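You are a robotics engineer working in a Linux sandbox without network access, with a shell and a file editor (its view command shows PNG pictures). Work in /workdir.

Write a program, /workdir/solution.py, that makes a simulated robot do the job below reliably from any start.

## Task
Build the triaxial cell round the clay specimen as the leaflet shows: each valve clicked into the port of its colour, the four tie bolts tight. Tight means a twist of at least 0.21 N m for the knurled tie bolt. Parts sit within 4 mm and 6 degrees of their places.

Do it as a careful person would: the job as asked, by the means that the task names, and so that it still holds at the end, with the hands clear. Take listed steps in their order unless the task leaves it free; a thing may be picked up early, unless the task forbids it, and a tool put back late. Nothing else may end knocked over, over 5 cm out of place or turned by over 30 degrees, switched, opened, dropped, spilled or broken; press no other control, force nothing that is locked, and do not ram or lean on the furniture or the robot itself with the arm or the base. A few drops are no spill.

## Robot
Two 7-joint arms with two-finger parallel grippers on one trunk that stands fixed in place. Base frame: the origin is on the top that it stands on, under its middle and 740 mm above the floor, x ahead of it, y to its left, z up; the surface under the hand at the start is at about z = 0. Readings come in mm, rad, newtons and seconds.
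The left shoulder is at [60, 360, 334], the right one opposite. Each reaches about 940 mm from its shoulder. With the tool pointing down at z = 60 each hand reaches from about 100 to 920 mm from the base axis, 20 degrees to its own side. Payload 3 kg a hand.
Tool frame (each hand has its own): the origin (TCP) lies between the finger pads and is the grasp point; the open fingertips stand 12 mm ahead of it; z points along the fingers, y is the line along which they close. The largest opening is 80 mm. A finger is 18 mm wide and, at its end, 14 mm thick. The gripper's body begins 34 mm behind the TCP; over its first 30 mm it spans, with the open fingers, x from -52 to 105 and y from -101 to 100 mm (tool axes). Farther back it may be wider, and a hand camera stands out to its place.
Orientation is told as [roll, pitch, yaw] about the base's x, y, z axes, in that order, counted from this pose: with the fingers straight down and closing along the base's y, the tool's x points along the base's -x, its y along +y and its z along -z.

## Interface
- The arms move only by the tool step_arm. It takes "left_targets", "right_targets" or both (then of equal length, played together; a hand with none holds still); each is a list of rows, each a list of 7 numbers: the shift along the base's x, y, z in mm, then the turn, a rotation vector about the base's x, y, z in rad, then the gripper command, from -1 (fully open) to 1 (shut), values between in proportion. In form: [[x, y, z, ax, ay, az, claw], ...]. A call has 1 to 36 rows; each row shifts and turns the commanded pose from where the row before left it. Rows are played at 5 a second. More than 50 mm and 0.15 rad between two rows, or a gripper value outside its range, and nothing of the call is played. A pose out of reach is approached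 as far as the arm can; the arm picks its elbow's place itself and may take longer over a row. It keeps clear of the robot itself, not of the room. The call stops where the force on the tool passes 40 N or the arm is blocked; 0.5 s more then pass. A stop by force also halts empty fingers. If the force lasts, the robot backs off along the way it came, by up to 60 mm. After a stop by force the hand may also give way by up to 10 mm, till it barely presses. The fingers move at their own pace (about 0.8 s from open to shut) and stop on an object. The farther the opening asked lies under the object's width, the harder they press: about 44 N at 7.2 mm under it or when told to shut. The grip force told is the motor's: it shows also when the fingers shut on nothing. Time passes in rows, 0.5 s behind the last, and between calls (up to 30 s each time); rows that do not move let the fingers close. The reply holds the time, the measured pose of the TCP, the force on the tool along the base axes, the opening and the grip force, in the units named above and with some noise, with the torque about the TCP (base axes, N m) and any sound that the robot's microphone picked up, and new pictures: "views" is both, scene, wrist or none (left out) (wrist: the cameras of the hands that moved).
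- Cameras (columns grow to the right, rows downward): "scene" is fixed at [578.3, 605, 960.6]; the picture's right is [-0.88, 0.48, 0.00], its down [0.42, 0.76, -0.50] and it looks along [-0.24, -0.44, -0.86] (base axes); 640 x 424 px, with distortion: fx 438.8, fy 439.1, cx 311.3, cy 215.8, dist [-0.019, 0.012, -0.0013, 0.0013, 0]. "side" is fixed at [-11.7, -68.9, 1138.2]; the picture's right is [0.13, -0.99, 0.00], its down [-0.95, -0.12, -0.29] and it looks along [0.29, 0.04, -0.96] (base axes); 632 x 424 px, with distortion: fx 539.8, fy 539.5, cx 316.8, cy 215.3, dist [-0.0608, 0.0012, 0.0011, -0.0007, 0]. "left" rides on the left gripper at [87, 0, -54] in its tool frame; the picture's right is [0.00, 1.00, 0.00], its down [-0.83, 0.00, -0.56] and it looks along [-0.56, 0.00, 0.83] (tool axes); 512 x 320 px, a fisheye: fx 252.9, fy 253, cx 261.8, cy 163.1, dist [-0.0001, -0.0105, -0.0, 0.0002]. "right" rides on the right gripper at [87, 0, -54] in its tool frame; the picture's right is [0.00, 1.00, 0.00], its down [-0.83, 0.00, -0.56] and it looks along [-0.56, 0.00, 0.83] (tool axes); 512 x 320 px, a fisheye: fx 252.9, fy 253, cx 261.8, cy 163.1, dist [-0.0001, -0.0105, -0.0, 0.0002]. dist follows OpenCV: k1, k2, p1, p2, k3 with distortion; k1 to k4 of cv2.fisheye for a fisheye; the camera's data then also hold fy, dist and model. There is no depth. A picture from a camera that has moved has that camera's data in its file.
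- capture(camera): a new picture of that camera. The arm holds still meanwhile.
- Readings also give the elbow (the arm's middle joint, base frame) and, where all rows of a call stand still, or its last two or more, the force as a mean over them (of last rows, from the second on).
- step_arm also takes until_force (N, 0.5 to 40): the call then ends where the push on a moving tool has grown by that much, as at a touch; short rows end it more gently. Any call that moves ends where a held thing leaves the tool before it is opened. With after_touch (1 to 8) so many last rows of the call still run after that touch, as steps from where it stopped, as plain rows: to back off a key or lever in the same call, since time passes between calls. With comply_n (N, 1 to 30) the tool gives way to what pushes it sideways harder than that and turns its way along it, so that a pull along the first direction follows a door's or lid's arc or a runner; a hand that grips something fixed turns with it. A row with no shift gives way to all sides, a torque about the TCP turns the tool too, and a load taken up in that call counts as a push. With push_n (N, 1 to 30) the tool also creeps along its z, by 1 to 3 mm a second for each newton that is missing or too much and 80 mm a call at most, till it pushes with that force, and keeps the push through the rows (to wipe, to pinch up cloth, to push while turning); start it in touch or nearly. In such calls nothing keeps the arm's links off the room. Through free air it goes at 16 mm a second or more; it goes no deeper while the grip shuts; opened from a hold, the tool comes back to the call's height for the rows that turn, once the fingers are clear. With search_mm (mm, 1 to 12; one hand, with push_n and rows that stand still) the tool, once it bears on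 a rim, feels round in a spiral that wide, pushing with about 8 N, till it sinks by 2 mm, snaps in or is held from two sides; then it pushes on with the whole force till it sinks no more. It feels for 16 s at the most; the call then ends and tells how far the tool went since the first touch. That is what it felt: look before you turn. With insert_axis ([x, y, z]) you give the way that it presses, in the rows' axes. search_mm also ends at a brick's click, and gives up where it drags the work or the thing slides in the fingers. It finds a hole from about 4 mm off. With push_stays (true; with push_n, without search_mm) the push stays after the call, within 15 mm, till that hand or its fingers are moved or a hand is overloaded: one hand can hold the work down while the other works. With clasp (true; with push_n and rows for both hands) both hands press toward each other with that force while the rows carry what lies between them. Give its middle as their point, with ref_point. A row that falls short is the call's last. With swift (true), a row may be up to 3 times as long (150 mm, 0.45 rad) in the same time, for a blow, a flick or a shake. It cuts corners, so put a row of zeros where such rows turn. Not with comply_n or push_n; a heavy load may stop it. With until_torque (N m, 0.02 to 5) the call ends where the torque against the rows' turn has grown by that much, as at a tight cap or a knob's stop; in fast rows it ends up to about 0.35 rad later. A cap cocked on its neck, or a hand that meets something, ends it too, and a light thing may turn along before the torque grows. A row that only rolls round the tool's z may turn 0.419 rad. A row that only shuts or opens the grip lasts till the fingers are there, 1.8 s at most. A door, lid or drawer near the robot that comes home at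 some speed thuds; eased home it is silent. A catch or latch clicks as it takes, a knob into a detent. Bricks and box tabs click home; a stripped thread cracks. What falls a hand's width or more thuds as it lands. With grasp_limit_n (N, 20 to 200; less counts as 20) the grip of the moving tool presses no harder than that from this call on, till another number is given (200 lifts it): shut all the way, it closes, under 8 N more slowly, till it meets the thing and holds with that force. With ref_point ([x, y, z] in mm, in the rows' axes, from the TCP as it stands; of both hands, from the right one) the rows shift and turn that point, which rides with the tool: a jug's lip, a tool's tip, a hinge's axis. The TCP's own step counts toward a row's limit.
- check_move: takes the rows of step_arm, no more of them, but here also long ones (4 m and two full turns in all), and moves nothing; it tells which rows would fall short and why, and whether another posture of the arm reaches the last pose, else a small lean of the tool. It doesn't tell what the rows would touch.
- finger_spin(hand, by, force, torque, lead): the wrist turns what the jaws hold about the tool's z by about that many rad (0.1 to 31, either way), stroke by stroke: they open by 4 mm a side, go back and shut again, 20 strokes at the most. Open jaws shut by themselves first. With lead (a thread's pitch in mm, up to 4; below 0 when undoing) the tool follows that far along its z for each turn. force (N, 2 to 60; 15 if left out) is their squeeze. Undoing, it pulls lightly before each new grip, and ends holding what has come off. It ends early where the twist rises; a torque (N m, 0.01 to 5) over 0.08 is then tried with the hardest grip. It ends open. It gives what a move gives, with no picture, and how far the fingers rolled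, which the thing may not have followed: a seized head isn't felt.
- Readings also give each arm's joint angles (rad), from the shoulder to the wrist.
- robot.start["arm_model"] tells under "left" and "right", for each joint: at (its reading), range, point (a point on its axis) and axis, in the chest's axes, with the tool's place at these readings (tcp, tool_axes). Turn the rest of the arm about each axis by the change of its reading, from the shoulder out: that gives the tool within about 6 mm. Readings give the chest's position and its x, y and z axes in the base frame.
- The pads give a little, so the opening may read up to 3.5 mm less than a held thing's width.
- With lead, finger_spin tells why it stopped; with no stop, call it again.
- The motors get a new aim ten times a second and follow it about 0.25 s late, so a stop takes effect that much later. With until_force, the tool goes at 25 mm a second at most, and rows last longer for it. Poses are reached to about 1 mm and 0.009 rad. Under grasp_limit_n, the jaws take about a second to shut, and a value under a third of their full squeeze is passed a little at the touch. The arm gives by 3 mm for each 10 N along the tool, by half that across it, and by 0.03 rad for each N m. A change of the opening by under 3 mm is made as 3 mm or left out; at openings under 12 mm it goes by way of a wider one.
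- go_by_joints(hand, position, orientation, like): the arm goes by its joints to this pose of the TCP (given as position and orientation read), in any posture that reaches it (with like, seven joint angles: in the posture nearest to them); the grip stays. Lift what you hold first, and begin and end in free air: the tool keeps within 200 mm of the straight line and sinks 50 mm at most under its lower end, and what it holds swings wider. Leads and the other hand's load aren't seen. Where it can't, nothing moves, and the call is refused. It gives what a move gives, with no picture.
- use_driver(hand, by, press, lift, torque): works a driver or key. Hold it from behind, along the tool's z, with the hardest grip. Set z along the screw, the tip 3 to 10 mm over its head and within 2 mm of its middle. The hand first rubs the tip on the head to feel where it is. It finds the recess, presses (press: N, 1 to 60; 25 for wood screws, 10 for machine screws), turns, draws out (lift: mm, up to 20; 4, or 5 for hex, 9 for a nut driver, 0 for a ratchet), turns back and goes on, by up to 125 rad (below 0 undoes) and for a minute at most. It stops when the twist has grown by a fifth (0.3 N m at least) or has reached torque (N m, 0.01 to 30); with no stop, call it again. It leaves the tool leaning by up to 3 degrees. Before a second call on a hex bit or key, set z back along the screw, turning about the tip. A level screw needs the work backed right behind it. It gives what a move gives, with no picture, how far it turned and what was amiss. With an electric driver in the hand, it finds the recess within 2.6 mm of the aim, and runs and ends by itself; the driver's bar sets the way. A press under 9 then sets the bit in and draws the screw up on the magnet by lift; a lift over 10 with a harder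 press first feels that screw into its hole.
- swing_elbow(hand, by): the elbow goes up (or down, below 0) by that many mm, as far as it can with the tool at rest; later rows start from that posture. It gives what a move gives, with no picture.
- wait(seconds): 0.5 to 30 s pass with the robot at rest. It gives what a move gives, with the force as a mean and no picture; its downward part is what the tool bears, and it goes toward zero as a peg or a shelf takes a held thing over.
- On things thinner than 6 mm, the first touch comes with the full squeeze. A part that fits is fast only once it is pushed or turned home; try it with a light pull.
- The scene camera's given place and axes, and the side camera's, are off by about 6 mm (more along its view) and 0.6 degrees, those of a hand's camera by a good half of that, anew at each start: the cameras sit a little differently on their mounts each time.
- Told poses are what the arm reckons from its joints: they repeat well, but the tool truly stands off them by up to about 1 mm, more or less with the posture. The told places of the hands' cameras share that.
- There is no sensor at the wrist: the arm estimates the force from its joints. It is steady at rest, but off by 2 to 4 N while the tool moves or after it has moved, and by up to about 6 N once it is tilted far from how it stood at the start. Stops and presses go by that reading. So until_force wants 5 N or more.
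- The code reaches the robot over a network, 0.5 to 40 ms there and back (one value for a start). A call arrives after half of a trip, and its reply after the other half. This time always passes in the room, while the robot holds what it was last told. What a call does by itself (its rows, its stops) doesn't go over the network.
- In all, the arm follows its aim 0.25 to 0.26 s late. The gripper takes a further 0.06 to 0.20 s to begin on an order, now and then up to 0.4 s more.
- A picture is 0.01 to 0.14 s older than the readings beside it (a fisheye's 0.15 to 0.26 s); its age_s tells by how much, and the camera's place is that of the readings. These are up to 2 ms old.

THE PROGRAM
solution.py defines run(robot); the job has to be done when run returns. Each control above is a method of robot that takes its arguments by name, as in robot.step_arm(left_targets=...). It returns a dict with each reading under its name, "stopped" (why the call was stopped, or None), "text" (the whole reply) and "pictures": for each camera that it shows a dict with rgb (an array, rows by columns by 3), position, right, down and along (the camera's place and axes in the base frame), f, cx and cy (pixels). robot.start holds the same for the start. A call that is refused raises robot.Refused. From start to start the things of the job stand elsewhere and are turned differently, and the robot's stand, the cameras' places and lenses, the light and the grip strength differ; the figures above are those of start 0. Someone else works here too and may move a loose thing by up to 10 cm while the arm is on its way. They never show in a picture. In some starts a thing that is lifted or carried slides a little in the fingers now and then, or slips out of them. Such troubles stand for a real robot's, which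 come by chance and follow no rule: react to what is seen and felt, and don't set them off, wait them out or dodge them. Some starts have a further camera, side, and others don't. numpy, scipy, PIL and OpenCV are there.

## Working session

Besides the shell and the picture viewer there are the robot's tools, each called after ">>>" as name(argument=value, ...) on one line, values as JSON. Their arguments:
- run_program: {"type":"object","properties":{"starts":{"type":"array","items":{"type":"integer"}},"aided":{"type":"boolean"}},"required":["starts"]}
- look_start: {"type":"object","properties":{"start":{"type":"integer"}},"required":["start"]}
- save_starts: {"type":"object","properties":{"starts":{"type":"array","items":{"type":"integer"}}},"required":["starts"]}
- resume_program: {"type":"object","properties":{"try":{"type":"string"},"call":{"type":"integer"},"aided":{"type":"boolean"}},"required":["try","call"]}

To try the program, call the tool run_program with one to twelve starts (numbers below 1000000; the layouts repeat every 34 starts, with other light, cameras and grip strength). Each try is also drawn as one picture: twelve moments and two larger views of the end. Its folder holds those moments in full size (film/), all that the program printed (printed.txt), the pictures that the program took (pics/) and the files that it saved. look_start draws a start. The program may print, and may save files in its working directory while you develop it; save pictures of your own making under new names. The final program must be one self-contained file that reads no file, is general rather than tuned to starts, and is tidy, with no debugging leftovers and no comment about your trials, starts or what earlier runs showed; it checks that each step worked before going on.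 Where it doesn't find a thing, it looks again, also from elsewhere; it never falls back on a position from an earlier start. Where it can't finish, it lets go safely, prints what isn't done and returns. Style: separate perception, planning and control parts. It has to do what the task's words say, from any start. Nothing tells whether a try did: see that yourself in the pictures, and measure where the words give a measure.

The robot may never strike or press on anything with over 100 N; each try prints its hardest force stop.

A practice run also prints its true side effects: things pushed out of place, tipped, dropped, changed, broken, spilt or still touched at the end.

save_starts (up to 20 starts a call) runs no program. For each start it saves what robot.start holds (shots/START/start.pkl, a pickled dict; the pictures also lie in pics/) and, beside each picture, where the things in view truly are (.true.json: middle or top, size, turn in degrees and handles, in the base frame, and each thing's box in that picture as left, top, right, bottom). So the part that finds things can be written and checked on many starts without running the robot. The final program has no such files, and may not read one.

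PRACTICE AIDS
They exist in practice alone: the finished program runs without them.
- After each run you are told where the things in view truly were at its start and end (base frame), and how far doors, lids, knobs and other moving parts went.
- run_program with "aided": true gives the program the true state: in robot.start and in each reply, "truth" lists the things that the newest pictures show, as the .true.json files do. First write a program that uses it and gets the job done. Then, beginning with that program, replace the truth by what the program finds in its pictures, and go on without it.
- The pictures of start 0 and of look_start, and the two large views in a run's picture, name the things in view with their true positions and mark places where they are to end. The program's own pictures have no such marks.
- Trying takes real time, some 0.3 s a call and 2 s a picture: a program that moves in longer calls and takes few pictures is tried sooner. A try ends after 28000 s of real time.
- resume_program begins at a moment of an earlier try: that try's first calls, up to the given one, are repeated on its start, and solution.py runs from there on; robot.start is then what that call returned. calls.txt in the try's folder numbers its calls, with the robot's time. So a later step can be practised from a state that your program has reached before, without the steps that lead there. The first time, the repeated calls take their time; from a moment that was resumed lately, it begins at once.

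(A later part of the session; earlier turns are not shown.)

```bash
cd /workdir; cat src/k_steps.py
```

```text
# Where each stacked part's underside comes to rest, and the height that it must clear to get there.
SEATS = {"ring": (22.0, 44), "stone 1": (44.0, 44), "specimen": (50.4, 50.4), "stone 2": (126.4, 126.4),
         "cap": (132.8, 132.8), "chamber": (27.0, 154), "plate": (161.0, 167)}
PLATE_TOP = SEATS["plate"][0] + PLATE_FACE
BUSH_TOP = 207.0
VALVE_SEAT = 12.0
THREAD_START, NEARLY_HOME, THREAD_END = 19.3, 12.7, 11.5
LEAD = 1.25 / (2 * np.pi)
FIRST_TURN, LAST_PULL, AT_ONCE = 1.2, 0.7, 0.6
PISTON_SEAT = 148.5
ANVIL_SOCKET = 11.5
PATIENCE = 6000.0


class Builder(Workshop):
    """The steps of the leaflet."""

    def __init__(self, robot):
        super().__init__(robot)
        self.snug = set()
        self.attempt = 0

    # ---- setting a part on the cell ----

    def refit(self, view, name):
        """The pose of a part of the cell, brought up to date if there is a view."""
        if view:
            self.locate(view, self.landmark)
            if self.landmark == "plate":
                base = measure([self.of(view, "base")], "base", self.things["base"], vec(1, 1, 0, 0, 0, 0.01), reach=3)
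                if base.quality > 0.7 and base.seen > 60:
                    self.things["base"] = base.pose
        return self.things[name]

    def seat_on(self, name, height, point=(0, 0, 0)):
        """A seat is a function from a view, or None, to a point and the direction up from it."""
        return lambda view: (vec(self.refit(view, name)(point)[:2], height), EZ)

    def setting_plan(self, arm, name, held, seat, depth):
        """A plan for setting a held part on its seat, from well above what lies depth above that; or None."""
        beneath = [part for part in ["base"] + self.fitted if kind_of(part) not in ("valve", "bolt")]
        yaw = self.things["base"].yaw if name == "plate" else None
        options = setting_options(held, seat(None)[0], depth + 35, yaw, FIRST_TURN if name in BOLTS else 0.0)
        return self.best_plan([arm], options, beneath + [name], GRIPS[kind_of(name)].width)

    def fetch(self, name, seat, depth):
        """Gets a part into a hand that has room to set it on its seat; returns that arm."""
        grip = GRIPS[kind_of(name)]
        holds = {arm: arm.held if arm.load == name and arm.grip.use == "fit" else
                 Pose.tool([0, grip.offset, grip.height]).inverse() for arm in self.arms}
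        self.able = [arm for arm in self.arms if self.setting_plan(arm, name, holds[arm], seat, depth)] or self.arms
        return self.take(name)

    def bring(self, arm, seat, depth):
        """Carries the load to above its seat, and returns the tool pose that sets it there."""
        for _ in range(3):
            plan = self.setting_plan(arm, arm.load, arm.held, seat, depth)
            if plan is None:
                raise Trouble(f"the {arm.hand} hand has no room to fit the {arm.load}")
            self.enter(plan)
            tool = self.aim(arm, plan.option.way[-2], seat)
            change = plan.option.way[-2].twist_to(tool)
            if norm(change[:3]) < 12 and norm(change[3:]) < 0.2:
                return tool
        raise Trouble(f"the {arm.load} does not come to its place")

    def aim(self, arm, tool, seat):
        """Corrects a tool pose for setting the load on its seat, by a picture of both."""
        view = self.rig.look(arm)
        self.check_load(arm, view)
        point, axis = seat(view)
        return aligned(tool, arm.held, point, axis, self.things["base"].yaw if arm.load == "plate" else None)

    def hover(self, arm, seat, depth):
        """Brings the load to just above what lies depth above its seat; returns the seated tool pose."""
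        first = self.bring(arm, seat, depth)
        self.approach(arm, first, first.R @ arm.held.axis, depth + 8)
        tool = self.aim(arm, first, seat)
        if norm(tool.p - first.p) > 12:
            raise Trouble(f"the {arm.load} or its place has moved")
        return tool

    def dab(self, arm, tool, sink, pivot=0.0, proof=None):
        """Dabs round an opening with the load's end until that sinks in; returns how far off it went in.

        At the tool pose the end is thought to be level with the opening's rim.  Once in, it sinks
        freely by sink.  With a pivot, the load is not shifted but swung about a point that far up it.
        A proof is a test of being in, for where the rim's height is in doubt.
        """
        end, axes = tool(arm.held.p), axes_at(tool, arm.held)
        spread = vec(0.7 + norm(arm.held.p) / 250, 1.2 if pivot else 0.7) * (1 + self.attempt / 3)
        rim, touches, up = -0.5, [], axes[2]
        for _ in range(25):
            offset = likeliest_spot([t[:2] for t in touches if t[2] > rim - sink / 2], spread) @ axes[:2]
            trial = swung(tool, end + pivot * up, end, offset) if pivot else tool.shifted(offset)
            above = trial.shifted((rim + (3 if touches else 6.5)) * up)
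            if pivot:
                arm.glide(above, 40)
            arm.settle(above, 0.5, pivot)
            self.lower(arm, trial.shifted((rim - sink - 1) * up), along=pivot)
            touch = axes @ (arm.pose(arm.held.p) - end)
            sunk = touch[2] < rim - sink / 2
            if ((sunk or not touches) and proof()) if proof else sunk:
                return touch[:2] @ axes[:2]
            rim = max(rim, touch[2])
            touches.append(touch)
            arm.glide(arm.pose.shifted((rim + 3 - dot(arm.pose(arm.held.p) - end, up)) * up), 20)
        raise Trouble(f"the {arm.load} does not find its way in")

    def thread(self, arm, seat, depth, sink):
        """Feeds the load's end into an opening that lies depth above its seat; returns the seated tool pose."""
        tool = self.hover(arm, seat, depth)
        return tool.shifted(self.dab(arm, tool.shifted(depth * tool.R @ arm.held.axis), sink))

    def gauge(self, arm, tool, doubt):
        """Learns by a touch how far a rod hangs out of the fingers; returns by how much more than was thought.

        At the tool pose its end is thought, to within doubt, to rest on a face.
        """
        arm.glide(tool.shifted(doubt * EZ), 30)
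        more = self.lower(arm, tool, 7, beyond=doubt) + 0.5
        if more < 2 - doubt:
            raise Trouble(f"the {arm.load} meets nothing beside its hole")
        arm.held = arm.held.shifted(-more * arm.held.axis)
        arm.glide(arm.pose.shifted(4 * EZ), 20)
        return more

    def start_rod(self, arm, seat, depth, sink):
        """Starts a long rod into its hole in the plate and stands it straight; returns the seated tool pose.

        Where its end goes in tells how it hangs in the fingers.
        """
        tool = self.hover(arm, seat, depth + 6)
        point, up, closing = tool(arm.held.p), tool.R @ arm.held.axis, tool.R[:, 1]
        inward = heading(bearing(self.things["plate"].p - point))
        tool = tool.shifted(self.gauge(arm, tool.shifted(depth * up + 11 * inward), 14) * up)
        offset = 0.8 * self.dab(arm, tool.shifted(depth * up), sink)
        aside = closing * dot(offset, closing)
        arm.held = tool.inverse() * swung(tool * arm.held, tool.p, point, aside - offset)
        tool = aligned(tool, arm.held, point + aside, up)
        arm.settle(tool.shifted(dot(arm.pose.p - tool.p, up) * up))
        return tool

    def press(self, arm, tool, most, is_home):
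        """Pushes the load down by short steps until it is home or the push has grown by most; tells which."""
        unloaded = arm.force[2]
        for _ in range(14):
            if is_home() or arm.force[2] - unloaded > most or arm.shift(vec(0.6 * (tool.p - arm.pose.p)[:2], -1.8, 0, 0, 0), 10):
                break
        return is_home()

    def release(self, arm, height):
        """Lets go of a part that is fitted at that height."""
        name, pose = arm.load, self.let_go(arm)
        self.things[name] = Pose.flat(vec(pose.p[:2], height), pose.yaw)
        self.fitted.append(name)
        self.leave(arm)

    def inspect(self, name, arm, allowed):
        """Makes sure that a part sits on the cell's axis; if not, it counts as not fitted.

        The first look is taken by the arm that has just set it there, if there is one.
        """
        view = arm and self.rig.look(arm)
        for yaw in (0.0, 2.1, None):
            if view:
                if name != "plate":
                    self.refit(view, name)
                fit = measure_around([self.of(view, name)], name, self.things[name])
                if fit.quality > look_of(name).least - 0.05:
                    break
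            if yaw is None:
                self.fitted.remove(name)
                self.lost[name] = self.things[name]
                raise Trouble(f"the {name} is not on the cell")
            view = self.view_from(self.things[name].p, 260, yaw)
        self.things[name] = fit.pose
        marks = BOLT_HOLES if name == "plate" else np.zeros((1, 3))
        off = cdist(fit.pose(marks)[:, :2], self.things["base"](marks)[:, :2]).min(1).max()
        if off > min(allowed + 0.5 * self.attempt, 3.5):
            self.fitted.remove(name)
            raise Trouble(f"the {name} sits {off:.1f} mm off")

    # ---- the steps ----

    def fit_valve(self, name):
        if name in self.fitted:
            return
        seat, depth = self.seat_on("base", VALVE_SEAT, PORTS[VALVES.index(name)]), DECK + 0.6 - VALVE_SEAT
        arm = self.fetch(name, seat, depth)
        self.rig.sounds.clear()
        tool = self.thread(arm, seat, depth, 2.9)
        if not self.press(arm, tool, 29, lambda: any("snap" in sound for sound in self.rig.sounds)):
            raise Trouble(f"the {name} does not click")
        self.release(arm, VALVE_SEAT)

    def fit_valves(self):
        """Fits the valves, each time the one that is easiest to grasp."""
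        failures = {name: 0 for name in VALVES if name not in self.fitted}
        while failures:
            costs = {name: self.cost_of(name, self.things[name], arms=self.arms) for name in failures if name in self.things}
            name = min(failures, key=lambda name: 100 * failures[name] + min(costs.get(name, 50), 50))
            try:
                self.persist(self.fit_valve, name, attempts=3)
                del failures[name]
            except Trouble:
                failures[name] += 1
                self.empty_hands()
                if failures[name] == 3:
                    raise

    def stack(self, name):
        arm = None
        if name not in self.fitted:
            height, clears = SEATS[name]
            let_go_at = SPIGOT_TOP + 0.7 if name == "ring" else height
            seat = self.seat_on("chamber" if name == "plate" else "base", let_go_at)
            arm = self.fetch(name, seat, clears - let_go_at)
            tool = self.hover(arm, seat, clears - let_go_at)
            for level in sorted({clears - let_go_at + 3.5, 12 if name == "chamber" else 3.5}, reverse=True):
                if self.lower(arm, tool.shifted(level * EZ), 8 if level > 4 else 6, speed=25 if name == "chamber" else 8) > 3:
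                    raise Trouble(f"something is in the way of the {name}")
                arm.settle(tool.shifted(level * EZ), 0.5)
            if self.lower(arm, tool, beyond=0 if name == "ring" else 1.5) > 2.5:
                raise Trouble(f"the {name} does not go down to its seat")
            self.release(arm, height)
        self.inspect(name, arm, 3.0 if name == "ring" else 2.0)

    def bolt_seat(self, name):
        """The line from a bolt's threaded hole in the base through the plate's hole above it."""
        def seat(view):
            above = self.refit(view, "plate")(BOLT_HOLES + PLATE_FACE * EZ)
            thread = self.things["base"](BOLT_HOLES[BOLTS.index(name)] + THREAD_START * EZ)
            return thread, unit(above[norm(above - thread).argmin()] - thread)
        return seat

    def catch_thread(self, arm, tool):
        """Feels for the base's hole with a bolt that runs through the plate, and starts it in the thread.

        At the tool pose its end is thought to be level with the deck.
        """
        def is_fast():
            return arm.holds and arm.starts_thread(FIRST_TURN)

        try:
            self.dab(arm, tool, DECK - THREAD_START - 0.3, PLATE_TOP - 5 - DECK, is_fast)
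        except Trouble:
            if not is_fast():
                raise

    def insert_bolt(self, name):
        """Feeds a bolt through the plate and starts it in its thread."""
        if name in self.fitted:
            return
        seat, depth = self.bolt_seat(name), PLATE_TOP - THREAD_START
        arm = self.fetch(name, seat, depth + 6)
        tool = self.start_rod(arm, seat, depth, 8.0)
        up = tool.R @ arm.held.axis
        for height in np.linspace(depth - 10, 10, 4)[1:]:
            if self.lower(arm, tool.shifted(height * up), 10, speed=25, along=depth - height) > 3:
                raise Trouble(f"the {name} sticks in the plate")
        self.catch_thread(arm, tool.shifted((DECK - THREAD_START) * up))
        arm.way_out = WayOut(arm.pose.p + HOVER * EZ, EZ)
        self.release(arm, THREAD_START - FIRST_TURN * LEAD)

    def head_of(self, name, view=None):
        """Where a bolt in the cell is to be gripped."""
        foot, up = self.bolt_seat(name)(view)
        return vec((foot + up * (PLATE_TOP - THREAD_START))[:2], self.things[name].p[2] + GRIPS["bolt"].height)

    def sink(self, name, by):
        """Notes that a bolt has gone down by that much."""
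        bolt = self.things[name]
        self.things[name] = bolt.shifted(-min(by, bolt.p[2] - THREAD_END) * EZ)

    def strokes(self, name, angles):
        """Grips a bolt's head again and again; yields the arm and the angle that it may turn by each time."""
        grip, head = GRIPS["bolt"], self.head_of(name)
        plan = self.best_plan(self.arms, winding_options(head, angles), [name])
        if plan is None:
            raise Trouble(f"no hand has room to turn the {name}")
        arm = self.enter(plan)
        aimed = plan.option.way[-2].shifted(self.head_of(name, self.rig.look(arm)) - head)

        def tool():
            return Pose(vec(aimed.p[:2], self.things[name].p[2] + grip.height), aimed.R)

        self.approach(arm, tool(), guarded=22)
        arm.way_out = WayOut(plan.option.way[-1].p, EZ)
        for _ in range(int(7 * np.pi / plan.option.note.angle) + 9):
            self.grasp(arm, name, Pose(tool().p - grip.height * EZ), grip)
            arm.load = None
            yield arm, plan.option.note.angle
            arm.set_opening(grip.release)
            arm.roll(-arm.rolled_since(aimed))
            arm.settle(tool())
        raise Trouble(f"the {name} turns and turns without getting tight")

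    def take_hand_off(self, arm):
        arm.set_opening(arm.grip.release)
        self.leave(arm)

    def run_down(self, name):
        """Screws a bolt nearly home."""
        for arm, stroke in self.strokes(name, (4.4, 3.2, 2.0, 1.2)):
            to_go = (self.things[name].p[2] - NEARLY_HOME) / LEAD
            stroke = np.clip(to_go, 0.3, stroke)
            arm.shift(vec(0, 0, -0.7, 0, 0, 0), 10)
            if arm.roll(stroke):
                raise Trouble(f"the {name} does not turn")
            self.sink(name, stroke * LEAD)
            if to_go - stroke < 0.3:
                return self.take_hand_off(arm)

    def draw_tight(self, name):
        """Turns a bolt until it resists two new grips at once, so that the fingers slip on it.

        That takes well over the twist asked for.  Returns the angle that it turned without resisting.
        """
        given, firm = 0.0, 0
        for arm, stroke in self.strokes(name, (2.0, 1.2) if name in self.snug else (3.8, 2.6, 2.0, 1.2)):
            turned, resisted = arm.wind(stroke - LAST_PULL, 0.12)
            if resisted:
                arm.roll(LAST_PULL, 0.12)
            self.sink(name, turned * LEAD)
            given, firm = given + turned, firm + 1 if resisted and turned < AT_ONCE else 0
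            if firm == 2:
                self.snug.add(name)
                self.take_hand_off(arm)
                return given

    def tighten(self):
        """Runs the bolts down and draws them tight crosswise, round by round, until none gives any more."""
        for name in BOLTS:
            self.persist(self.run_down, name, attempts=4)
        for _ in range(5):
            if max([self.persist(self.draw_tight, name, attempts=4) for name in BOLTS]) < 2 * AT_ONCE:
                return
        print("The bolts still gave a little in the last round.")

    def fit_piston(self, name):
        """Pushes the piston through the bush, in which it rubs, down into the cap's recess."""
        if name in self.fitted:
            return
        seat, depth = self.seat_on("plate", PISTON_SEAT), BUSH_TOP - PISTON_SEAT
        arm = self.fetch(name, seat, depth + 6)
        tool = self.start_rod(arm, seat, depth, 5.0)
        for height in (38, 20, 9):
            if arm.shift(vec(arm.way_to(tool.shifted(height * EZ), depth - height - 20), 0, 0, 0), 15):
                raise Trouble("the piston sticks in the bush")
        self.lower(arm, tool, 6, beyond=6, speed=5)
        if arm.pose.p[2] > tool.p[2] + 3:
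            raise Trouble("the piston does not reach the cap's recess")
        self.release(arm, (arm.pose * arm.held).p[2])

    def fit_anvil(self, name):
        arm = None
        if name not in self.fitted:
            height = self.things["piston"].p[2] + TURNED["piston"][0][2] - ANVIL_SOCKET
            seat = self.seat_on("plate", height)
            arm = self.fetch(name, seat, ANVIL_SOCKET)
            tool = self.thread(arm, seat, ANVIL_SOCKET, 5.5)
            self.press(arm, tool, 12, lambda: arm.pose.p[2] < tool.p[2] + 1.8)
            if arm.pose.p[2] > tool.p[2] + 3:
                raise Trouble("the anvil does not go down on the piston")
            self.release(arm, height)
        self.inspect(name, arm, 3.0)

    # ---- the whole ----

    def persist(self, step, *arguments, attempts=6):
        """Does a step; after a trouble it puts things right and tries again."""
        for self.attempt in range(attempts):
            try:
                if self.attempt:
                    self.recover()
                return step(*arguments)
            except Trouble as trouble:
                print(f"Trouble: {trouble}.")
                if self.attempt == attempts - 1 or self.rig.reply["clock"] > PATIENCE:
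                    raise

    def empty_hands(self):
        """Gets the hands out of the work, and puts down on the table what they hold."""
        self.lost.clear()
        self.recover()
        for arm in self.arms:
            if arm.load:
                self.set_aside(arm)

    def stand_back(self):
        self.empty_hands()
        for arm in self.arms:
            self.park(arm)

    def steps(self):
        """The leaflet's steps in their order, each with its title."""
        def tried(step, *arguments):
            return lambda: self.persist(step, *arguments)

        return [("finding the parts", tried(self.get_bearings)), ("valves", self.fit_valves),
                *[(name, tried(self.stack, name)) for name in SEATS],
                *[(name, tried(self.insert_bolt, name)) for name in BOLTS], ("tightening", self.tighten),
                ("piston", tried(self.fit_piston, "piston")), ("anvil", tried(self.fit_anvil, "anvil"))]


def run(robot):
    job = Builder(robot)
    steps = job.steps()
    try:
        while steps:
            steps[0][1]()
            steps.pop(0)
        print("The cell is built.")
    except Exception as error:
        print(f"Stopped: {error}. Not done:", ", ".join(title for title, _ in steps))
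    try:
        job.persist(job.stand_back, attempts=3)
    except Trouble:
        print("The arms could not be taken back to their places of rest.")
```

```bash
cd /workdir; cat src/a_head.py src/c_parts.py src/d2_looks.py src/d3_find.py src/d4_stock.py
```

```text
"""Build the triaxial cell round the clay specimen, in the leaflet's order.

The file has five parts: the parts' dimensions and plain geometry, perception,
planning, control, and the job itself.  Lengths are in mm, angles in rad.
"""
import copy
import itertools
from collections import namedtuple
from contextlib import contextmanager

import cv2
import numpy as np
from scipy import ndimage
from scipy.optimize import least_squares
from scipy.sparse.csgraph import dijkstra
from scipy.spatial.distance import cdist
from scipy.spatial.transform import Rotation

# ============================================================================
# The parts.  Each has its origin in the middle of its underside and z upward.
# ============================================================================

COLOURS = ("red", "blue", "green", "yellow")
VALVES = [f"valve {colour}" for colour in COLOURS]
BOLTS = [f"bolt {number}" for number in (1, 2, 3, 4)]
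DECK = 22.0
SPIGOT_TOP = 33.0
PEDESTAL_TOP = 44.0
PORTS = np.array([[x, -92.0, DECK] for x in (-57, -19, 19, 57)])
BOLT_HOLES = np.array([[x, y, 0.0] for x, y in ((-44, -44), (44, 44), (44, -44), (-44, 44))])
PLATE_FACE = 18.0
RACK_HOLES = np.array([[x, 0.0, 0.0] for x in (-100, -50, 0, 50, 100)])
LEAFLET_FACE = Pose(R=turn(-EY * 0.96))

# Round parts as (radius, bottom, top) sections.
TURNED = {
    "valve": [(4, 0, 12), (8, 12, 32), (10, 32, 47)],
    "ring": [(46.5, 0, 5)],
    "stone": [(19, 0, 6.4)],
    "specimen": [(19, 0, 76)],
    "cap": [(19, 0, 21)],
    "chamber": [(46, 0, 140)],
    "bolt": [(4, 0, 167), (14, 167, 191)],
    "piston": [(6, 0, 115)],
    "anvil": [(13, 0, 22)],
}
# The short ones, with the radius of the hole in one of their faces, and whether that is the upper face.
STUBBY = {"cap": (8.85, True), "anvil": (7.0, False)}
SHAPES = {kind: [Solid.cylinder(*s) for s in sections] for kind, sections in TURNED.items()}
SHAPES.update({
    "base": [Solid.block((-75, 75), (-112, 64), (0, DECK)), Solid.cylinder(39, 0, SPIGOT_TOP),
             Solid.cylinder(19, 0, PEDESTAL_TOP)],
    "plate": [Solid.block((-57, 57), (-57, 57), (0, PLATE_FACE)), Solid.cylinder(16, 0, 46)],
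    "tray": [Solid.block((-125, 125), (-50, 50), (0, 8))],
    "valve stand": [Solid.block((-90, 90), (-22, 22), (0, 22))],
    "bolt rack": [Solid.block((-125, 125), (-30, 30), (0, 50))],
    "unseen": [Solid.block((150, 900), (-800, 800), (0, 270))],
    "leaflet": [Solid.block((0, 310), (-212, 212), (-250, 0)).at(LEAFLET_FACE)],
})


def kind_of(name):
    """'valve red' is a valve and 'stone 2' a stone."""
    return name if name in SHAPES else name.split()[0]


def opaque(name):
    """The solids of a part that hide what is behind them."""
    return [] if name in ("ring", "chamber") else SHAPES[kind_of(name)]


def solids_of(things, without=()):
    return [s.at(pose) for name, pose in things.items() if name not in without for s in SHAPES[kind_of(name)]]


# ============================================================================
# Perception: what the parts look like
# ============================================================================

def outline(x, y, z):
    corners = [vec(x[i], y[j], z) for i, j in ((0, 0), (1, 0), (1, 1), (0, 1))]
    return list(zip(corners, corners[1:] + corners[:1]))


def box_edges(solid):
    (x, y, z) = np.array([solid.pose.p - solid.half, solid.pose.p + solid.half]).T
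    return outline(x, y, z[0]) + outline(x, y, z[1])


def grid(x, y, z):
    return np.array(list(itertools.product(*map(np.atleast_1d, (x, y, z)))), float)


def trace(rims, lines, spacing):
    """Points along level circles (radius, centre) and straight lines, with their directions."""
    points, tangents = [np.zeros((0, 3))], [np.zeros((0, 3))]
    for radius, centre in rims:
        spokes = circle(1, 0, int(np.clip(2 * np.pi * radius / spacing, 10, 120)))
        points.append(radius * spokes + (centre if np.ndim(centre) else centre * EZ))
        tangents.append(np.cross(EZ, spokes))
    for a, b in lines:
        a, b = vec(a), vec(b)
        count = int(np.clip(norm(b - a) / spacing, 3, 50))
        points.append(np.linspace(a, b, count + 2)[1:-1])
        tangents.append(np.tile(unit(b - a), (count, 1)))
    return np.vstack(points), np.vstack(tangents)


# A way for a part to lie, turned by up to swing either way, and the clues that give it away.
# A clue is (paint, points) that have that paint, ("not " + paint, points), or
# ("edge", points, directions).  The search goes through them in their order.
Rest = namedtuple("Rest", "pose swing clues")


class Look:
    """A part's edges, for measuring its pose, and its rests, the usual one first, for searching."""

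    def __init__(self, rests, rims=(), walls=(), lines=(), least=0.55):
        self.rests, self.rims, self.walls, self.lines, self.least = rests, list(rims), walls, list(lines), least

    def edges(self, eye, spacing):
        """Edge points and directions as seen from a point in the part's frame."""
        lines = list(self.lines)
        for radius, bottom, top in self.walls:
            if norm(eye[:2]) > 1.5 * radius:
                for side in (1, -1):
                    foot = radius * heading(bearing(eye) + side * np.arccos(radius / norm(eye[:2])))
                    lines.append((foot + bottom * EZ, foot + top * EZ))
        return trace(self.rims, lines, spacing)


def edge_clue(rims=(), lines=(), spacing=8):
    return ("edge", *trace(rims, lines, spacing))


def upright(clues, height=0.0, swing=0.0):
    return Rest(Pose(height * EZ), swing, clues)


def on_its_side(kind, clues=(), slope=0.0):
    sections = TURNED[kind]
    radius, bottom, top = sections[-1]
    sides = [(vec(0, s * r, a), vec(0, s * r, b)) for r, a, b in sections for s in (1, -1)]
    edges = edge_clue(lines=sides + [(vec(0, -radius, top), vec(0, radius, top))], spacing=max(top / 12, 4))
    R = turn(EY * (np.pi / 2 - slope))
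    return Rest(Pose(radius * EZ - bottom * R[2, 2] * EZ - top / 2 * R[0, 2] * EX, R), np.pi, [*clues, edges])


def on_its_head(kind, clues=()):
    radius, bottom, top = TURNED[kind][-1]
    return Rest(Pose(top * EZ, turn(EY * np.pi)), 0.0, [*clues, edge_clue([(radius, bottom)], spacing=4)])


def painted(paint, radius, bottom, top):
    """Clues to a section of a round part that lies on its side."""
    along = np.linspace(bottom, top, 5)[[2, 1, 3]]
    return [(paint, grid(0, (0, -0.6 * radius, 0.6 * radius), along)),
            ("not " + paint, np.vstack([grid(0, (-radius - 7, radius + 7), along[1:]), grid(0, (-6, 6), top + 7)]))]


def valve_look(colour):
    head, beside = painted(colour, *TURNED["valve"][-1])
    body = ("yellow", grid(0, (-4, 4), (16, 22, 28)))
    lying = on_its_side("valve", [head, body, (beside[0], np.vstack([beside[1], grid(0, 0, (2, 6))]))], np.radians(5))
    upended = on_its_head("valve", [(colour, circle(8.5, 36, 8)), ("yellow", circle(6, 13, 6)), (beside[0], circle(22, 40, 8))])
    return Look([lying, upended], [(8, 47), (9.8, 45), (9.8, 32), (8, 11.8), (2.5, 0)], [(4, 3, 12), (8, 12, 32), (9.8, 32, 45)])


def block_look(kind, holes, patches):
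    edges = box_edges(SHAPES[kind][0])
    return Look([upright([("wood", patches), edge_clue(lines=edges[4:], spacing=15)], swing=np.pi / 2)], holes, lines=edges)


def leaflet_look():
    sides = [LEAFLET_FACE([a, b]) for a, b in outline((0, 297), (-210, 210), 0)]
    margin = LEAFLET_FACE(np.vstack([grid(8, (0, -100, 100), 0), grid((12, 90), (-203, 203), 0)]))
    beside = np.vstack([grid(-14, (0, -100, 100, -200, 200), 0), LEAFLET_FACE(grid((12, 60), (-230, 230), 0))])
    clues = [("paper", margin), ("not paper", beside), edge_clue(lines=sides[3:], spacing=25),
             edge_clue(lines=sides[::2], spacing=20)]
    return Look([upright(clues, swing=0.6)], lines=sides, least=0.45)


def base_look():
    deck = box_edges(SHAPES["base"][0])
    discs = [(13.7, p + 0.6 * EZ) for p in PORTS]
    holes = [(4.1, p + DECK * EZ) for p in BOLT_HOLES]
    clues = [(colour, p + circle(10, 0, 6)) for colour, p in zip(COLOURS, PORTS)]
    clues += [edge_clue(discs + holes), edge_clue(lines=deck[4:], spacing=15)]
    return Look([upright(clues, swing=np.pi)], discs + holes + [(4.2, p + 0.5 * EZ) for p in PORTS], lines=deck)


def plate_look():
    face = box_edges(SHAPES["plate"][0])[4:]
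    holes = [(4.6, p + PLATE_FACE * EZ) for p in BOLT_HOLES]
    clues = [("blue", circle(38, PLATE_FACE, 8)), ("not blue", circle(8, 40, 4)),
             edge_clue(lines=face, spacing=12), edge_clue(holes + [(16, 46)])]
    return Look([upright(clues, swing=np.pi)], holes + [(16, 46), (7.1, 46), (16, PLATE_FACE)], [(16, PLATE_FACE, 46)], face)


def make_looks():
    ring = [("red", circle(43, 3, 16)), ("not red", circle(31, 3, 8)), edge_clue([(46.5, 3), (39.5, 3)])]
    stone = [("cream", circle(12, 6, 6)), ("not cream", circle(28, 6, 8)), edge_clue([(19, 6.4)], spacing=5)]
    specimen = [("brown", circle(12, 70, 6)), ("brown", circle(12, 8, 6)), edge_clue([(19, 76)], spacing=5)]
    cap = [edge_clue([(19, 21)], spacing=6), edge_clue([(8.85, 21)], spacing=4), ("grey", circle(13, 21, 6))]
    chamber = [edge_clue([(46, z)], spacing=12) for z in (115.7, 25, 140)]
    bolt = [("yellow", circle(8, 185, 6)), edge_clue([(14, 191)], spacing=4)]
    streaks = [edge_clue(lines=[(vec(0, y, 0), vec(0, y, 115)) for y in ys], spacing=s) for ys, s in (((0,), 12), ((-3, 3), 5))]
    piston = [*streaks, ("not edgy", grid(0, (-3, 0, 3), (-7, -11, 122, 126))), ("not wood", grid(0, (-4, 4), (10, 57, 105)))]
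    anvil = [("dark", circle(7, 16, 6)), ("not dark", circle(28, 11, 8))]
    return {
        "base": base_look(),
        "plate": plate_look(),
        "leaflet": leaflet_look(),
        "tray": block_look("tray", [], grid((0, -10, 115, -115), (40, -40), 8)),
        "valve stand": block_look("valve stand", [(4.8, p) for p in grid((-57, -19, 19, 57), 0, 22)],
                                  grid((0, -78, 78), (13, -13), 22)),
        "bolt rack": block_look("bolt rack", [], grid((0, -115, 115, 60, -60), (20, -20), 50)),
        **{f"valve {colour}": valve_look(colour) for colour in COLOURS},
        "ring": Look([upright(ring, 17), upright(ring)], [(46.5, 4.7), (39.9, 4.7)]),
        "stone": Look([upright(stone, 17), upright(stone)], [(19, 6.4), (19, 0)]),
        "specimen": Look([upright(specimen), on_its_side("specimen", painted("brown", 19, 0, 76))],
                         [(19, 76), (19, 0)], [(19, 0, 76)]),
        "cap": Look([upright(cap), on_its_head("cap", cap[2:]), on_its_side("cap")],
                    [(19, 21), (8.85, 21), (19, 0)], [(19, 0, 21)]),
        "chamber": Look([upright(chamber)], [(46, z) for z in (0, 25, 35.5, 105.7, 115.7, 140)], [(46, 0, 140)], least=0.4),
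        "bolt": Look([upright(bolt, 6), on_its_side("bolt", painted("yellow", 13, 174, 191), 0.06)],
                     [(13.55, 191), (13.55, 177), (7.9, 168)], [(13.55, 177, 191), (3.9, 0, 167)]),
        "piston": Look([upright([edge_clue([(5.5, 114.5)], spacing=2)], 6), on_its_side("piston", piston)],
                       [(4.5, 115), (6, 113.5)], [(6, 3, 113)]),
        "anvil": Look([upright(anvil + [edge_clue([(12.5, 20)], spacing=4)]), on_its_head("anvil", anvil),
                       on_its_side("anvil", painted("dark", 13, 0, 22))],
                      [(13, 0), (13, 19.5), (10.5, 22)], [(13, 0, 19.5)]),
    }


LOOKS = make_looks()


def look_of(name):
    return LOOKS.get(name) or LOOKS.get(kind_of(name))


# ============================================================================
# Perception: searching and measuring
# ============================================================================

def clue_values(views, clue, p, R):
    """How well a clue holds, from 0 to 1, for a part at positions p and rotations R."""
    name, points = clue[:2]
    places = points @ np.swapaxes(R, -1, -2) + p[:, None]
    middles = places.mean(1)
    worth = np.array([v.sees(middles) / norm(middles - v.camera.p) ** 7 for v in views])
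    worth = worth / (worth.max(0) + 1e-40) if len(views) > 1 else np.ones((1, len(p)))
    total, weight = np.zeros(places.shape[:2]), np.full(places.shape[:2], 1e-3)
    for view, share in zip(views, worth):
        use = np.flatnonzero(share > 0.12)
        pixels = view.pixels(places[use])
        if name == "edge":
            dx, dy = np.moveaxis(unit(view.pixels(places[use] + clue[2] @ np.swapaxes(R[use], -1, -2)) - pixels), -1, 0)
            value = dot(view.sample(view.layer("grain"), pixels), np.stack([dy * dy - dx * dx, -2 * dx * dy], -1))
        else:
            value = view.sample(view.layer(name.split()[-1]), pixels)
            value = 1 - value if name.startswith("not") else value
        seen = view.sees(places[use], pixels) * share[use, None]
        total[use] += value * seen
        weight[use] += seen
    counted = weight > 0.01
    return (total / weight).sum(1) / np.maximum(counted.sum(1), 0.6 * len(points))


def best_of(scores, count):
    """The indices of the best scores, with no leaning among those that are much alike."""
    return np.argsort(np.random.default_rng(0).uniform(0, 0.01, len(scores)) - scores)[:count]


def search(views, rest, centre, reach, count=3):
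    """The likeliest poses of a part that rests so within reach (x, y) of centre, with their scores."""
    step = np.clip(1.7 * min(v.mm_per_pixel(centre) for v in views), 1.5, 3.0)
    p = grid(*(np.arange(c - r, c + r, step) for c, r in zip(centre, np.broadcast_to(reach, 2))), 0)
    R = np.broadcast_to(rest.pose.R, (len(p), 3, 3))
    if rest.swing:
        paint, points = rest.clues[0][:2]
        anchor = rest.pose(points[0] if paint != "edge" else points[len(points) // 4])
        paint = "edgy" if paint == "edge" else paint
        spots = p[clue_values(views, (paint, anchor[None] * EZ), p, np.broadcast_to(np.eye(3), R.shape)) > 0.4]
        spots = spots[::len(spots) // 12000 + 1]
        size = max(norm(rest.pose(clue[1]) - anchor).max() for clue in rest.clues)
        yaws = turn(np.outer(np.arange(-rest.swing, rest.swing, np.clip(1.5 * step / size, 0.04, 0.15)), EZ))
        p = (spots[:, None] + yaws @ (rest.pose.p - anchor * vec(1, 1, 0))).reshape(-1, 3)
        R = np.tile(yaws @ rest.pose.R, (len(spots), 1, 1))
    else:
        p = p + rest.pose.p
    score = np.zeros(len(p))
    for clue, keep in zip(rest.clues, [20000, 8000] + [4000] * len(rest.clues)):
        for first in range(0, len(p), 20000):
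            part = slice(first, first + 20000)
            score[part] += clue_values(views, clue, p[part], R[part]) / len(rest.clues)
        best = best_of(score, keep)
        p, R, score = p[best], R[best], score[best]
    found, best = [], np.argsort(-score)
    p, R, score = p[best], R[best], score[best]
    while len(p) and len(found) < count:
        found.append((score[0], Pose(p[0], R[0])))
        apart = norm(p - p[0]) > 12
        p, R, score = p[apart], R[apart], score[apart]
    return found


Matches = namedtuple("Matches", "view points normals pixels strength")
Measure = namedtuple("Measure", "pose quality seen")


def match_edges(view, name, pose, reach):
    """The picture's edges that lie within reach pixels of the part's visible edges."""
    eye = pose.inverse()(view.camera.p)
    points, tangents = look_of(name).edges(eye, 3 * view.mm_per_pixel(pose.p))
    places = pose(points)
    pixels = view.pixels(places)
    along = view.pixels(pose(points + tangents)) - pixels
    normals = unit(along)[:, ::-1] * [1, -1]
    shown = view.sees(places, pixels + 2 * normals) & view.sees(places, pixels - 2 * normals)
    for solid in opaque(name):
        shown &= solid.first_hit(eye, points - eye, -0.5) > 1
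    points, pixels, normals, along = points[shown], pixels[shown], normals[shown], unit(along[shown])
    offsets = np.arange(-reach - 1, reach + 1.1, 0.5)
    lines = pixels[:, None] + offsets[:, None] * normals[:, None]
    profile = sum(view.sample(view.layer("contrast"), lines + k * along[:, None]) for k in (-1, 0, 1)) / 3
    slope = norm(profile[:, 2:] - profile[:, :-2])
    before, at, after = slope[:, :-2], slope[:, 1:-1], slope[:, 2:]
    peaks = ((at >= before) & (at > after)) * np.sqrt(at) * np.exp(-(offsets[2:-2] / reach) ** 2)
    row, best = np.arange(len(points)), peaks.argmax(1)
    before, at, after = before[row, best], at[row, best], after[row, best]
    shift = offsets[2:-2][best] + np.clip(0.25 * (after - before) / (2 * at - before - after + 1e-9), -0.25, 0.25)
    strength = ramp(at, 0.008, 0.04) * (peaks[row, best] > 0)
    return Matches(view, points, normals, pixels + shift[:, None] * normals, strength)


def misfit(matches, pose, camera=None):
    return dot(matches.view.pixels(pose(matches.points), camera) - matches.pixels, matches.normals)


def solve(residuals, strength, start, spread, scale):
    """Robust least squares for unknowns that are thought to lie within spread of nought."""
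    x, free = start.copy(), np.flatnonzero(spread)
    for _ in range(4):
        r = residuals(x)
        J = np.stack([(residuals(x + 1e-4 * np.eye(len(x))[k]) - r) / 1e-4 for k in free], -1)
        weight = strength / (1 + (r / scale) ** 2) ** 2
        prior = 1 / spread[free] ** 2
        x[free] -= np.linalg.solve(J.T @ (J * weight[:, None]) + np.diag(prior), J.T @ (weight * r) + prior * x[free])
    return x


ON_TABLE = vec(20, 20, 0, 0, 0, 0.3)


def measure(views, name, guess, spread=ON_TABLE, frame=None, reach=4.0):
    """Fits a part's edges to the pictures.

    spread tells how far it may have shifted along and turned about the axes of frame.
    The quality is the share of its visible edges that the pictures bear out.
    """
    frame = frame or Pose(guess.p)
    held = frame.inverse() * guess

    def posed(x):
        return frame * Pose(x[:3], turn(x[3:])) * held

    x = np.zeros(6)
    for window in [w for w in (9.0, 6.0, 4.0, 3.0, 2.0, 1.5) if w <= reach]:
        found = [match_edges(v, name, posed(x), window) for v in views]
        strength = np.concatenate([m.strength for m in found])
        if len(strength) < 8:
            return Measure(guess, 0.0, len(strength))
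        x = solve(lambda x: np.concatenate([misfit(m, posed(x)) for m in found]), strength, x, spread, window / 2)
    off = np.concatenate([misfit(m, posed(x)) for m in found])
    return Measure(posed(x), np.mean(strength * ramp(np.abs(off), 1.4, 0.7)), len(off))


def measure_around(views, name, guess):
    """Measures a part that rests on the table, from several starts round the guess if need be."""
    best = measure(views, name, guess, reach=6)
    for shift in np.vstack([circle(4, 0, 6), circle(8, 0, 8)]):
        if best.quality > 0.65:
            break
        fit = measure(views, name, guess.shifted(shift), reach=6)
        if fit.quality > best.quality + 0.08:
            best = fit
    return best


def measure_held(view, name, held):
    """A part's pose in the hand that took the picture, where it may have slid or swung."""
    tool = view.tool
    # How a long rod hangs does not show well, and is left to be felt.
    hangs = kind_of(name) in ("bolt", "piston") and held.axis[2] < -0.9
    turns = vec(0.003, 0 if hangs else 0.1, 0.1 if name == "plate" else 0.003)
    best = measure([view], name, tool * held, vec(0.15 if hangs else 1, 0.3, 0.15, turns), tool)
    doubtful = best.quality < look_of(name).least + 0.1 or norm(best.pose.p - tool(held.p)) > 2.5
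    for x, z, swing in itertools.product((0, -4, 4), (0, 4, 8, 12, -4), (0, -0.15, 0.15)) if doubtful and not hangs else ():
        fit = measure([view], name, tool * Pose([x, 0, z], turn(EY * swing)) * held, vec(3, 0.3, 4, turns), tool, 6)
        if fit.quality > best.quality + 0.03 and fit.seen > 0.95 * best.seen:
            best = fit
    seen = tool.inverse() * best.pose
    # From so near, a slight shift toward the camera is more likely an error in the camera's own place.
    if kind_of(name) in ("stone", "specimen", "cap") and abs(seen.p[0] - held.p[0]) < 2.2:
        seen = seen.shifted((held.p[0] - seen.p[0]) * EX)
    return best._replace(pose=seen)


def calibrate(views, base):
    """Corrects a hand camera's mount by pictures of the base from several sides."""
    eye = views[0].eye
    spread = vec(4, 4, 4, 0.006, 0.006, 0.006, 20, 20, 0.3)
    x = vec(Pose().twist_to(eye.correction), 0, 0, 0)

    def posed(x):
        return Pose().nudged(x[:6]), base.nudged(vec(x[6:8], 0, 0, 0, x[8]))

    def residuals(x):
        correction, pose = posed(x)
        return np.concatenate([misfit(m, pose, m.view.told * correction) for m in found])

    own = []
    for view in views:
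        rough = search([view], LOOKS["base"].rests[0], base(PORTS[0]), 15, count=1)
        own.append(measure([view], "base", rough[0][1] if rough else base, vec(9, 9, 5, 0.01, 0.01, 0.05)))
    found = [match_edges(v, "base", m.pose, 1.5) for v, m in zip(views, own) if m.quality > 0.5]
    if len(found) < 3:
        return None
    strength = np.concatenate([m.strength for m in found])
    for scale in (30, 5, 1.5, 0.7):
        x = solve(residuals, strength, x, spread, scale)
    (eye.correction, pose), eye.calibrated = posed(x), True
    return Measure(pose, np.mean(strength * ramp(np.abs(residuals(x)), 1.4, 0.7)), len(strength))


# Larger things come first, so that what they cover is not taken for a smaller one.
STOCK = ["leaflet", "base", "plate", "tray", "bolt rack", "valve stand", "ring", "stone 1", "stone 2", "specimen",
         *BOLTS, *VALVES, "chamber", "anvil", "cap"]
FLAT_THINGS = ["base", "plate", "tray", "valve stand", "bolt rack"]
TABLE_MIDDLE, TABLE_REACH = vec(330, 0, 0), (390, 700)


def nearest_rest(name, pose):
    """The way of resting that is most like that pose."""
    return min(look_of(name).rests[::-1], key=lambda rest: abs(rest.pose.axis[2] - pose.axis[2]))


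def resting_as(name, pose):
    """The way of resting that is most like that pose, at its height."""
    rest = nearest_rest(name, pose)
    return rest._replace(pose=Pose(vec(rest.pose.p[:2], pose.p[2]), rest.pose.R))


def hiding_places(name, things, centre, reach):
    """Trials for a part that may have fallen over, and may lie on top of a flat thing."""
    rests = look_of(name).rests
    trials = [(rest, centre, reach) for rest in rests]
    loose = [rest for rest in rests if rest.pose.axis[2] < 0.8 or rest.pose.p[2] == 0]
    for flat in FLAT_THINGS:
        if flat in things and flat != name and norm((things[flat].p - centre)[:2]) < np.max(reach) + 120:
            top = SHAPES[flat][0].at(things[flat])
            extent = np.abs(top.pose.R) @ top.half
            trials += [(rest._replace(pose=rest.pose.shifted((top.pose.p + extent) * EZ)), top.pose.p, extent[:2])
                       for rest in loose]
    return trials


def find(views, name, things, trials, ruled_out=()):
    """Searches the pictures for a part by trials (rest, centre, reach); returns its pose or None."""
    look = look_of(name)
    taken = [*ruled_out, *(pose.p for other, pose in things.items() if other != name and look_of(other) is look)]
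    best, most = None, look.least
    for rest, middle, extent in trials:
        for score, pose in search(views, rest, middle, extent, count=4):
            if score + 1 > 2 * most and all(norm(pose.p - p) > 15 for p in taken):
                fit = measure(views, name, pose)
                merit = (score + fit.quality * min(fit.seen / 40, 1)) / 2
                if merit > most:
                    best, most = fit.pose, merit
    return best and measure_around(views, name, best).pose


def right_way_up(views, name, pose):
    """Tells by the hole in one face of a short part whether it stands upright or on its head; returns that pose."""
    (radius, on_top), size = STUBBY[name], TURNED[name][0][2]
    top = pose(size / 2 * EZ) + size / 2 * EZ
    shows = clue_values(views, edge_clue([(radius, 0)], spacing=3), top[None], np.eye(3)[None])[0] > 0.4
    return Pose(top - size * EZ) if shows == on_top else Pose(top, turn(EY * np.pi))


def settled(name, pose):
    """The rest on the table that a part comes to when it is let go at that pose."""
    rest = nearest_rest(name, pose).pose
    middle = SHAPES[kind_of(name)][0].pose.p
    yaw = bearing(pose.axis) if abs(rest.axis[2]) < 0.8 else pose.yaw - rest.yaw
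    turned = Pose.flat([0, 0, 0], yaw) * rest
    return turned.shifted((pose(middle) - turned(middle)) * [1, 1, 0])


def take_stock(views):
    """The poses of all things that the pictures of the table show."""
    things = {}
    for name in STOCK:
        pose = find(views, name, things, [(look_of(name).rests[0], TABLE_MIDDLE, TABLE_REACH)])
        if pose:
            things[name] = pose
            views = [view.behind(solids_of({name: pose})) for view in views]
    bolts = [things[name].p for name in BOLTS if name in things]
    if "bolt rack" in things and bolts:
        holes = things["bolt rack"](RACK_HOLES)
        things["piston"] = LOOKS["piston"].rests[0].pose.shifted(holes[cdist(holes, bolts).min(1).argmax()])
    return things
```

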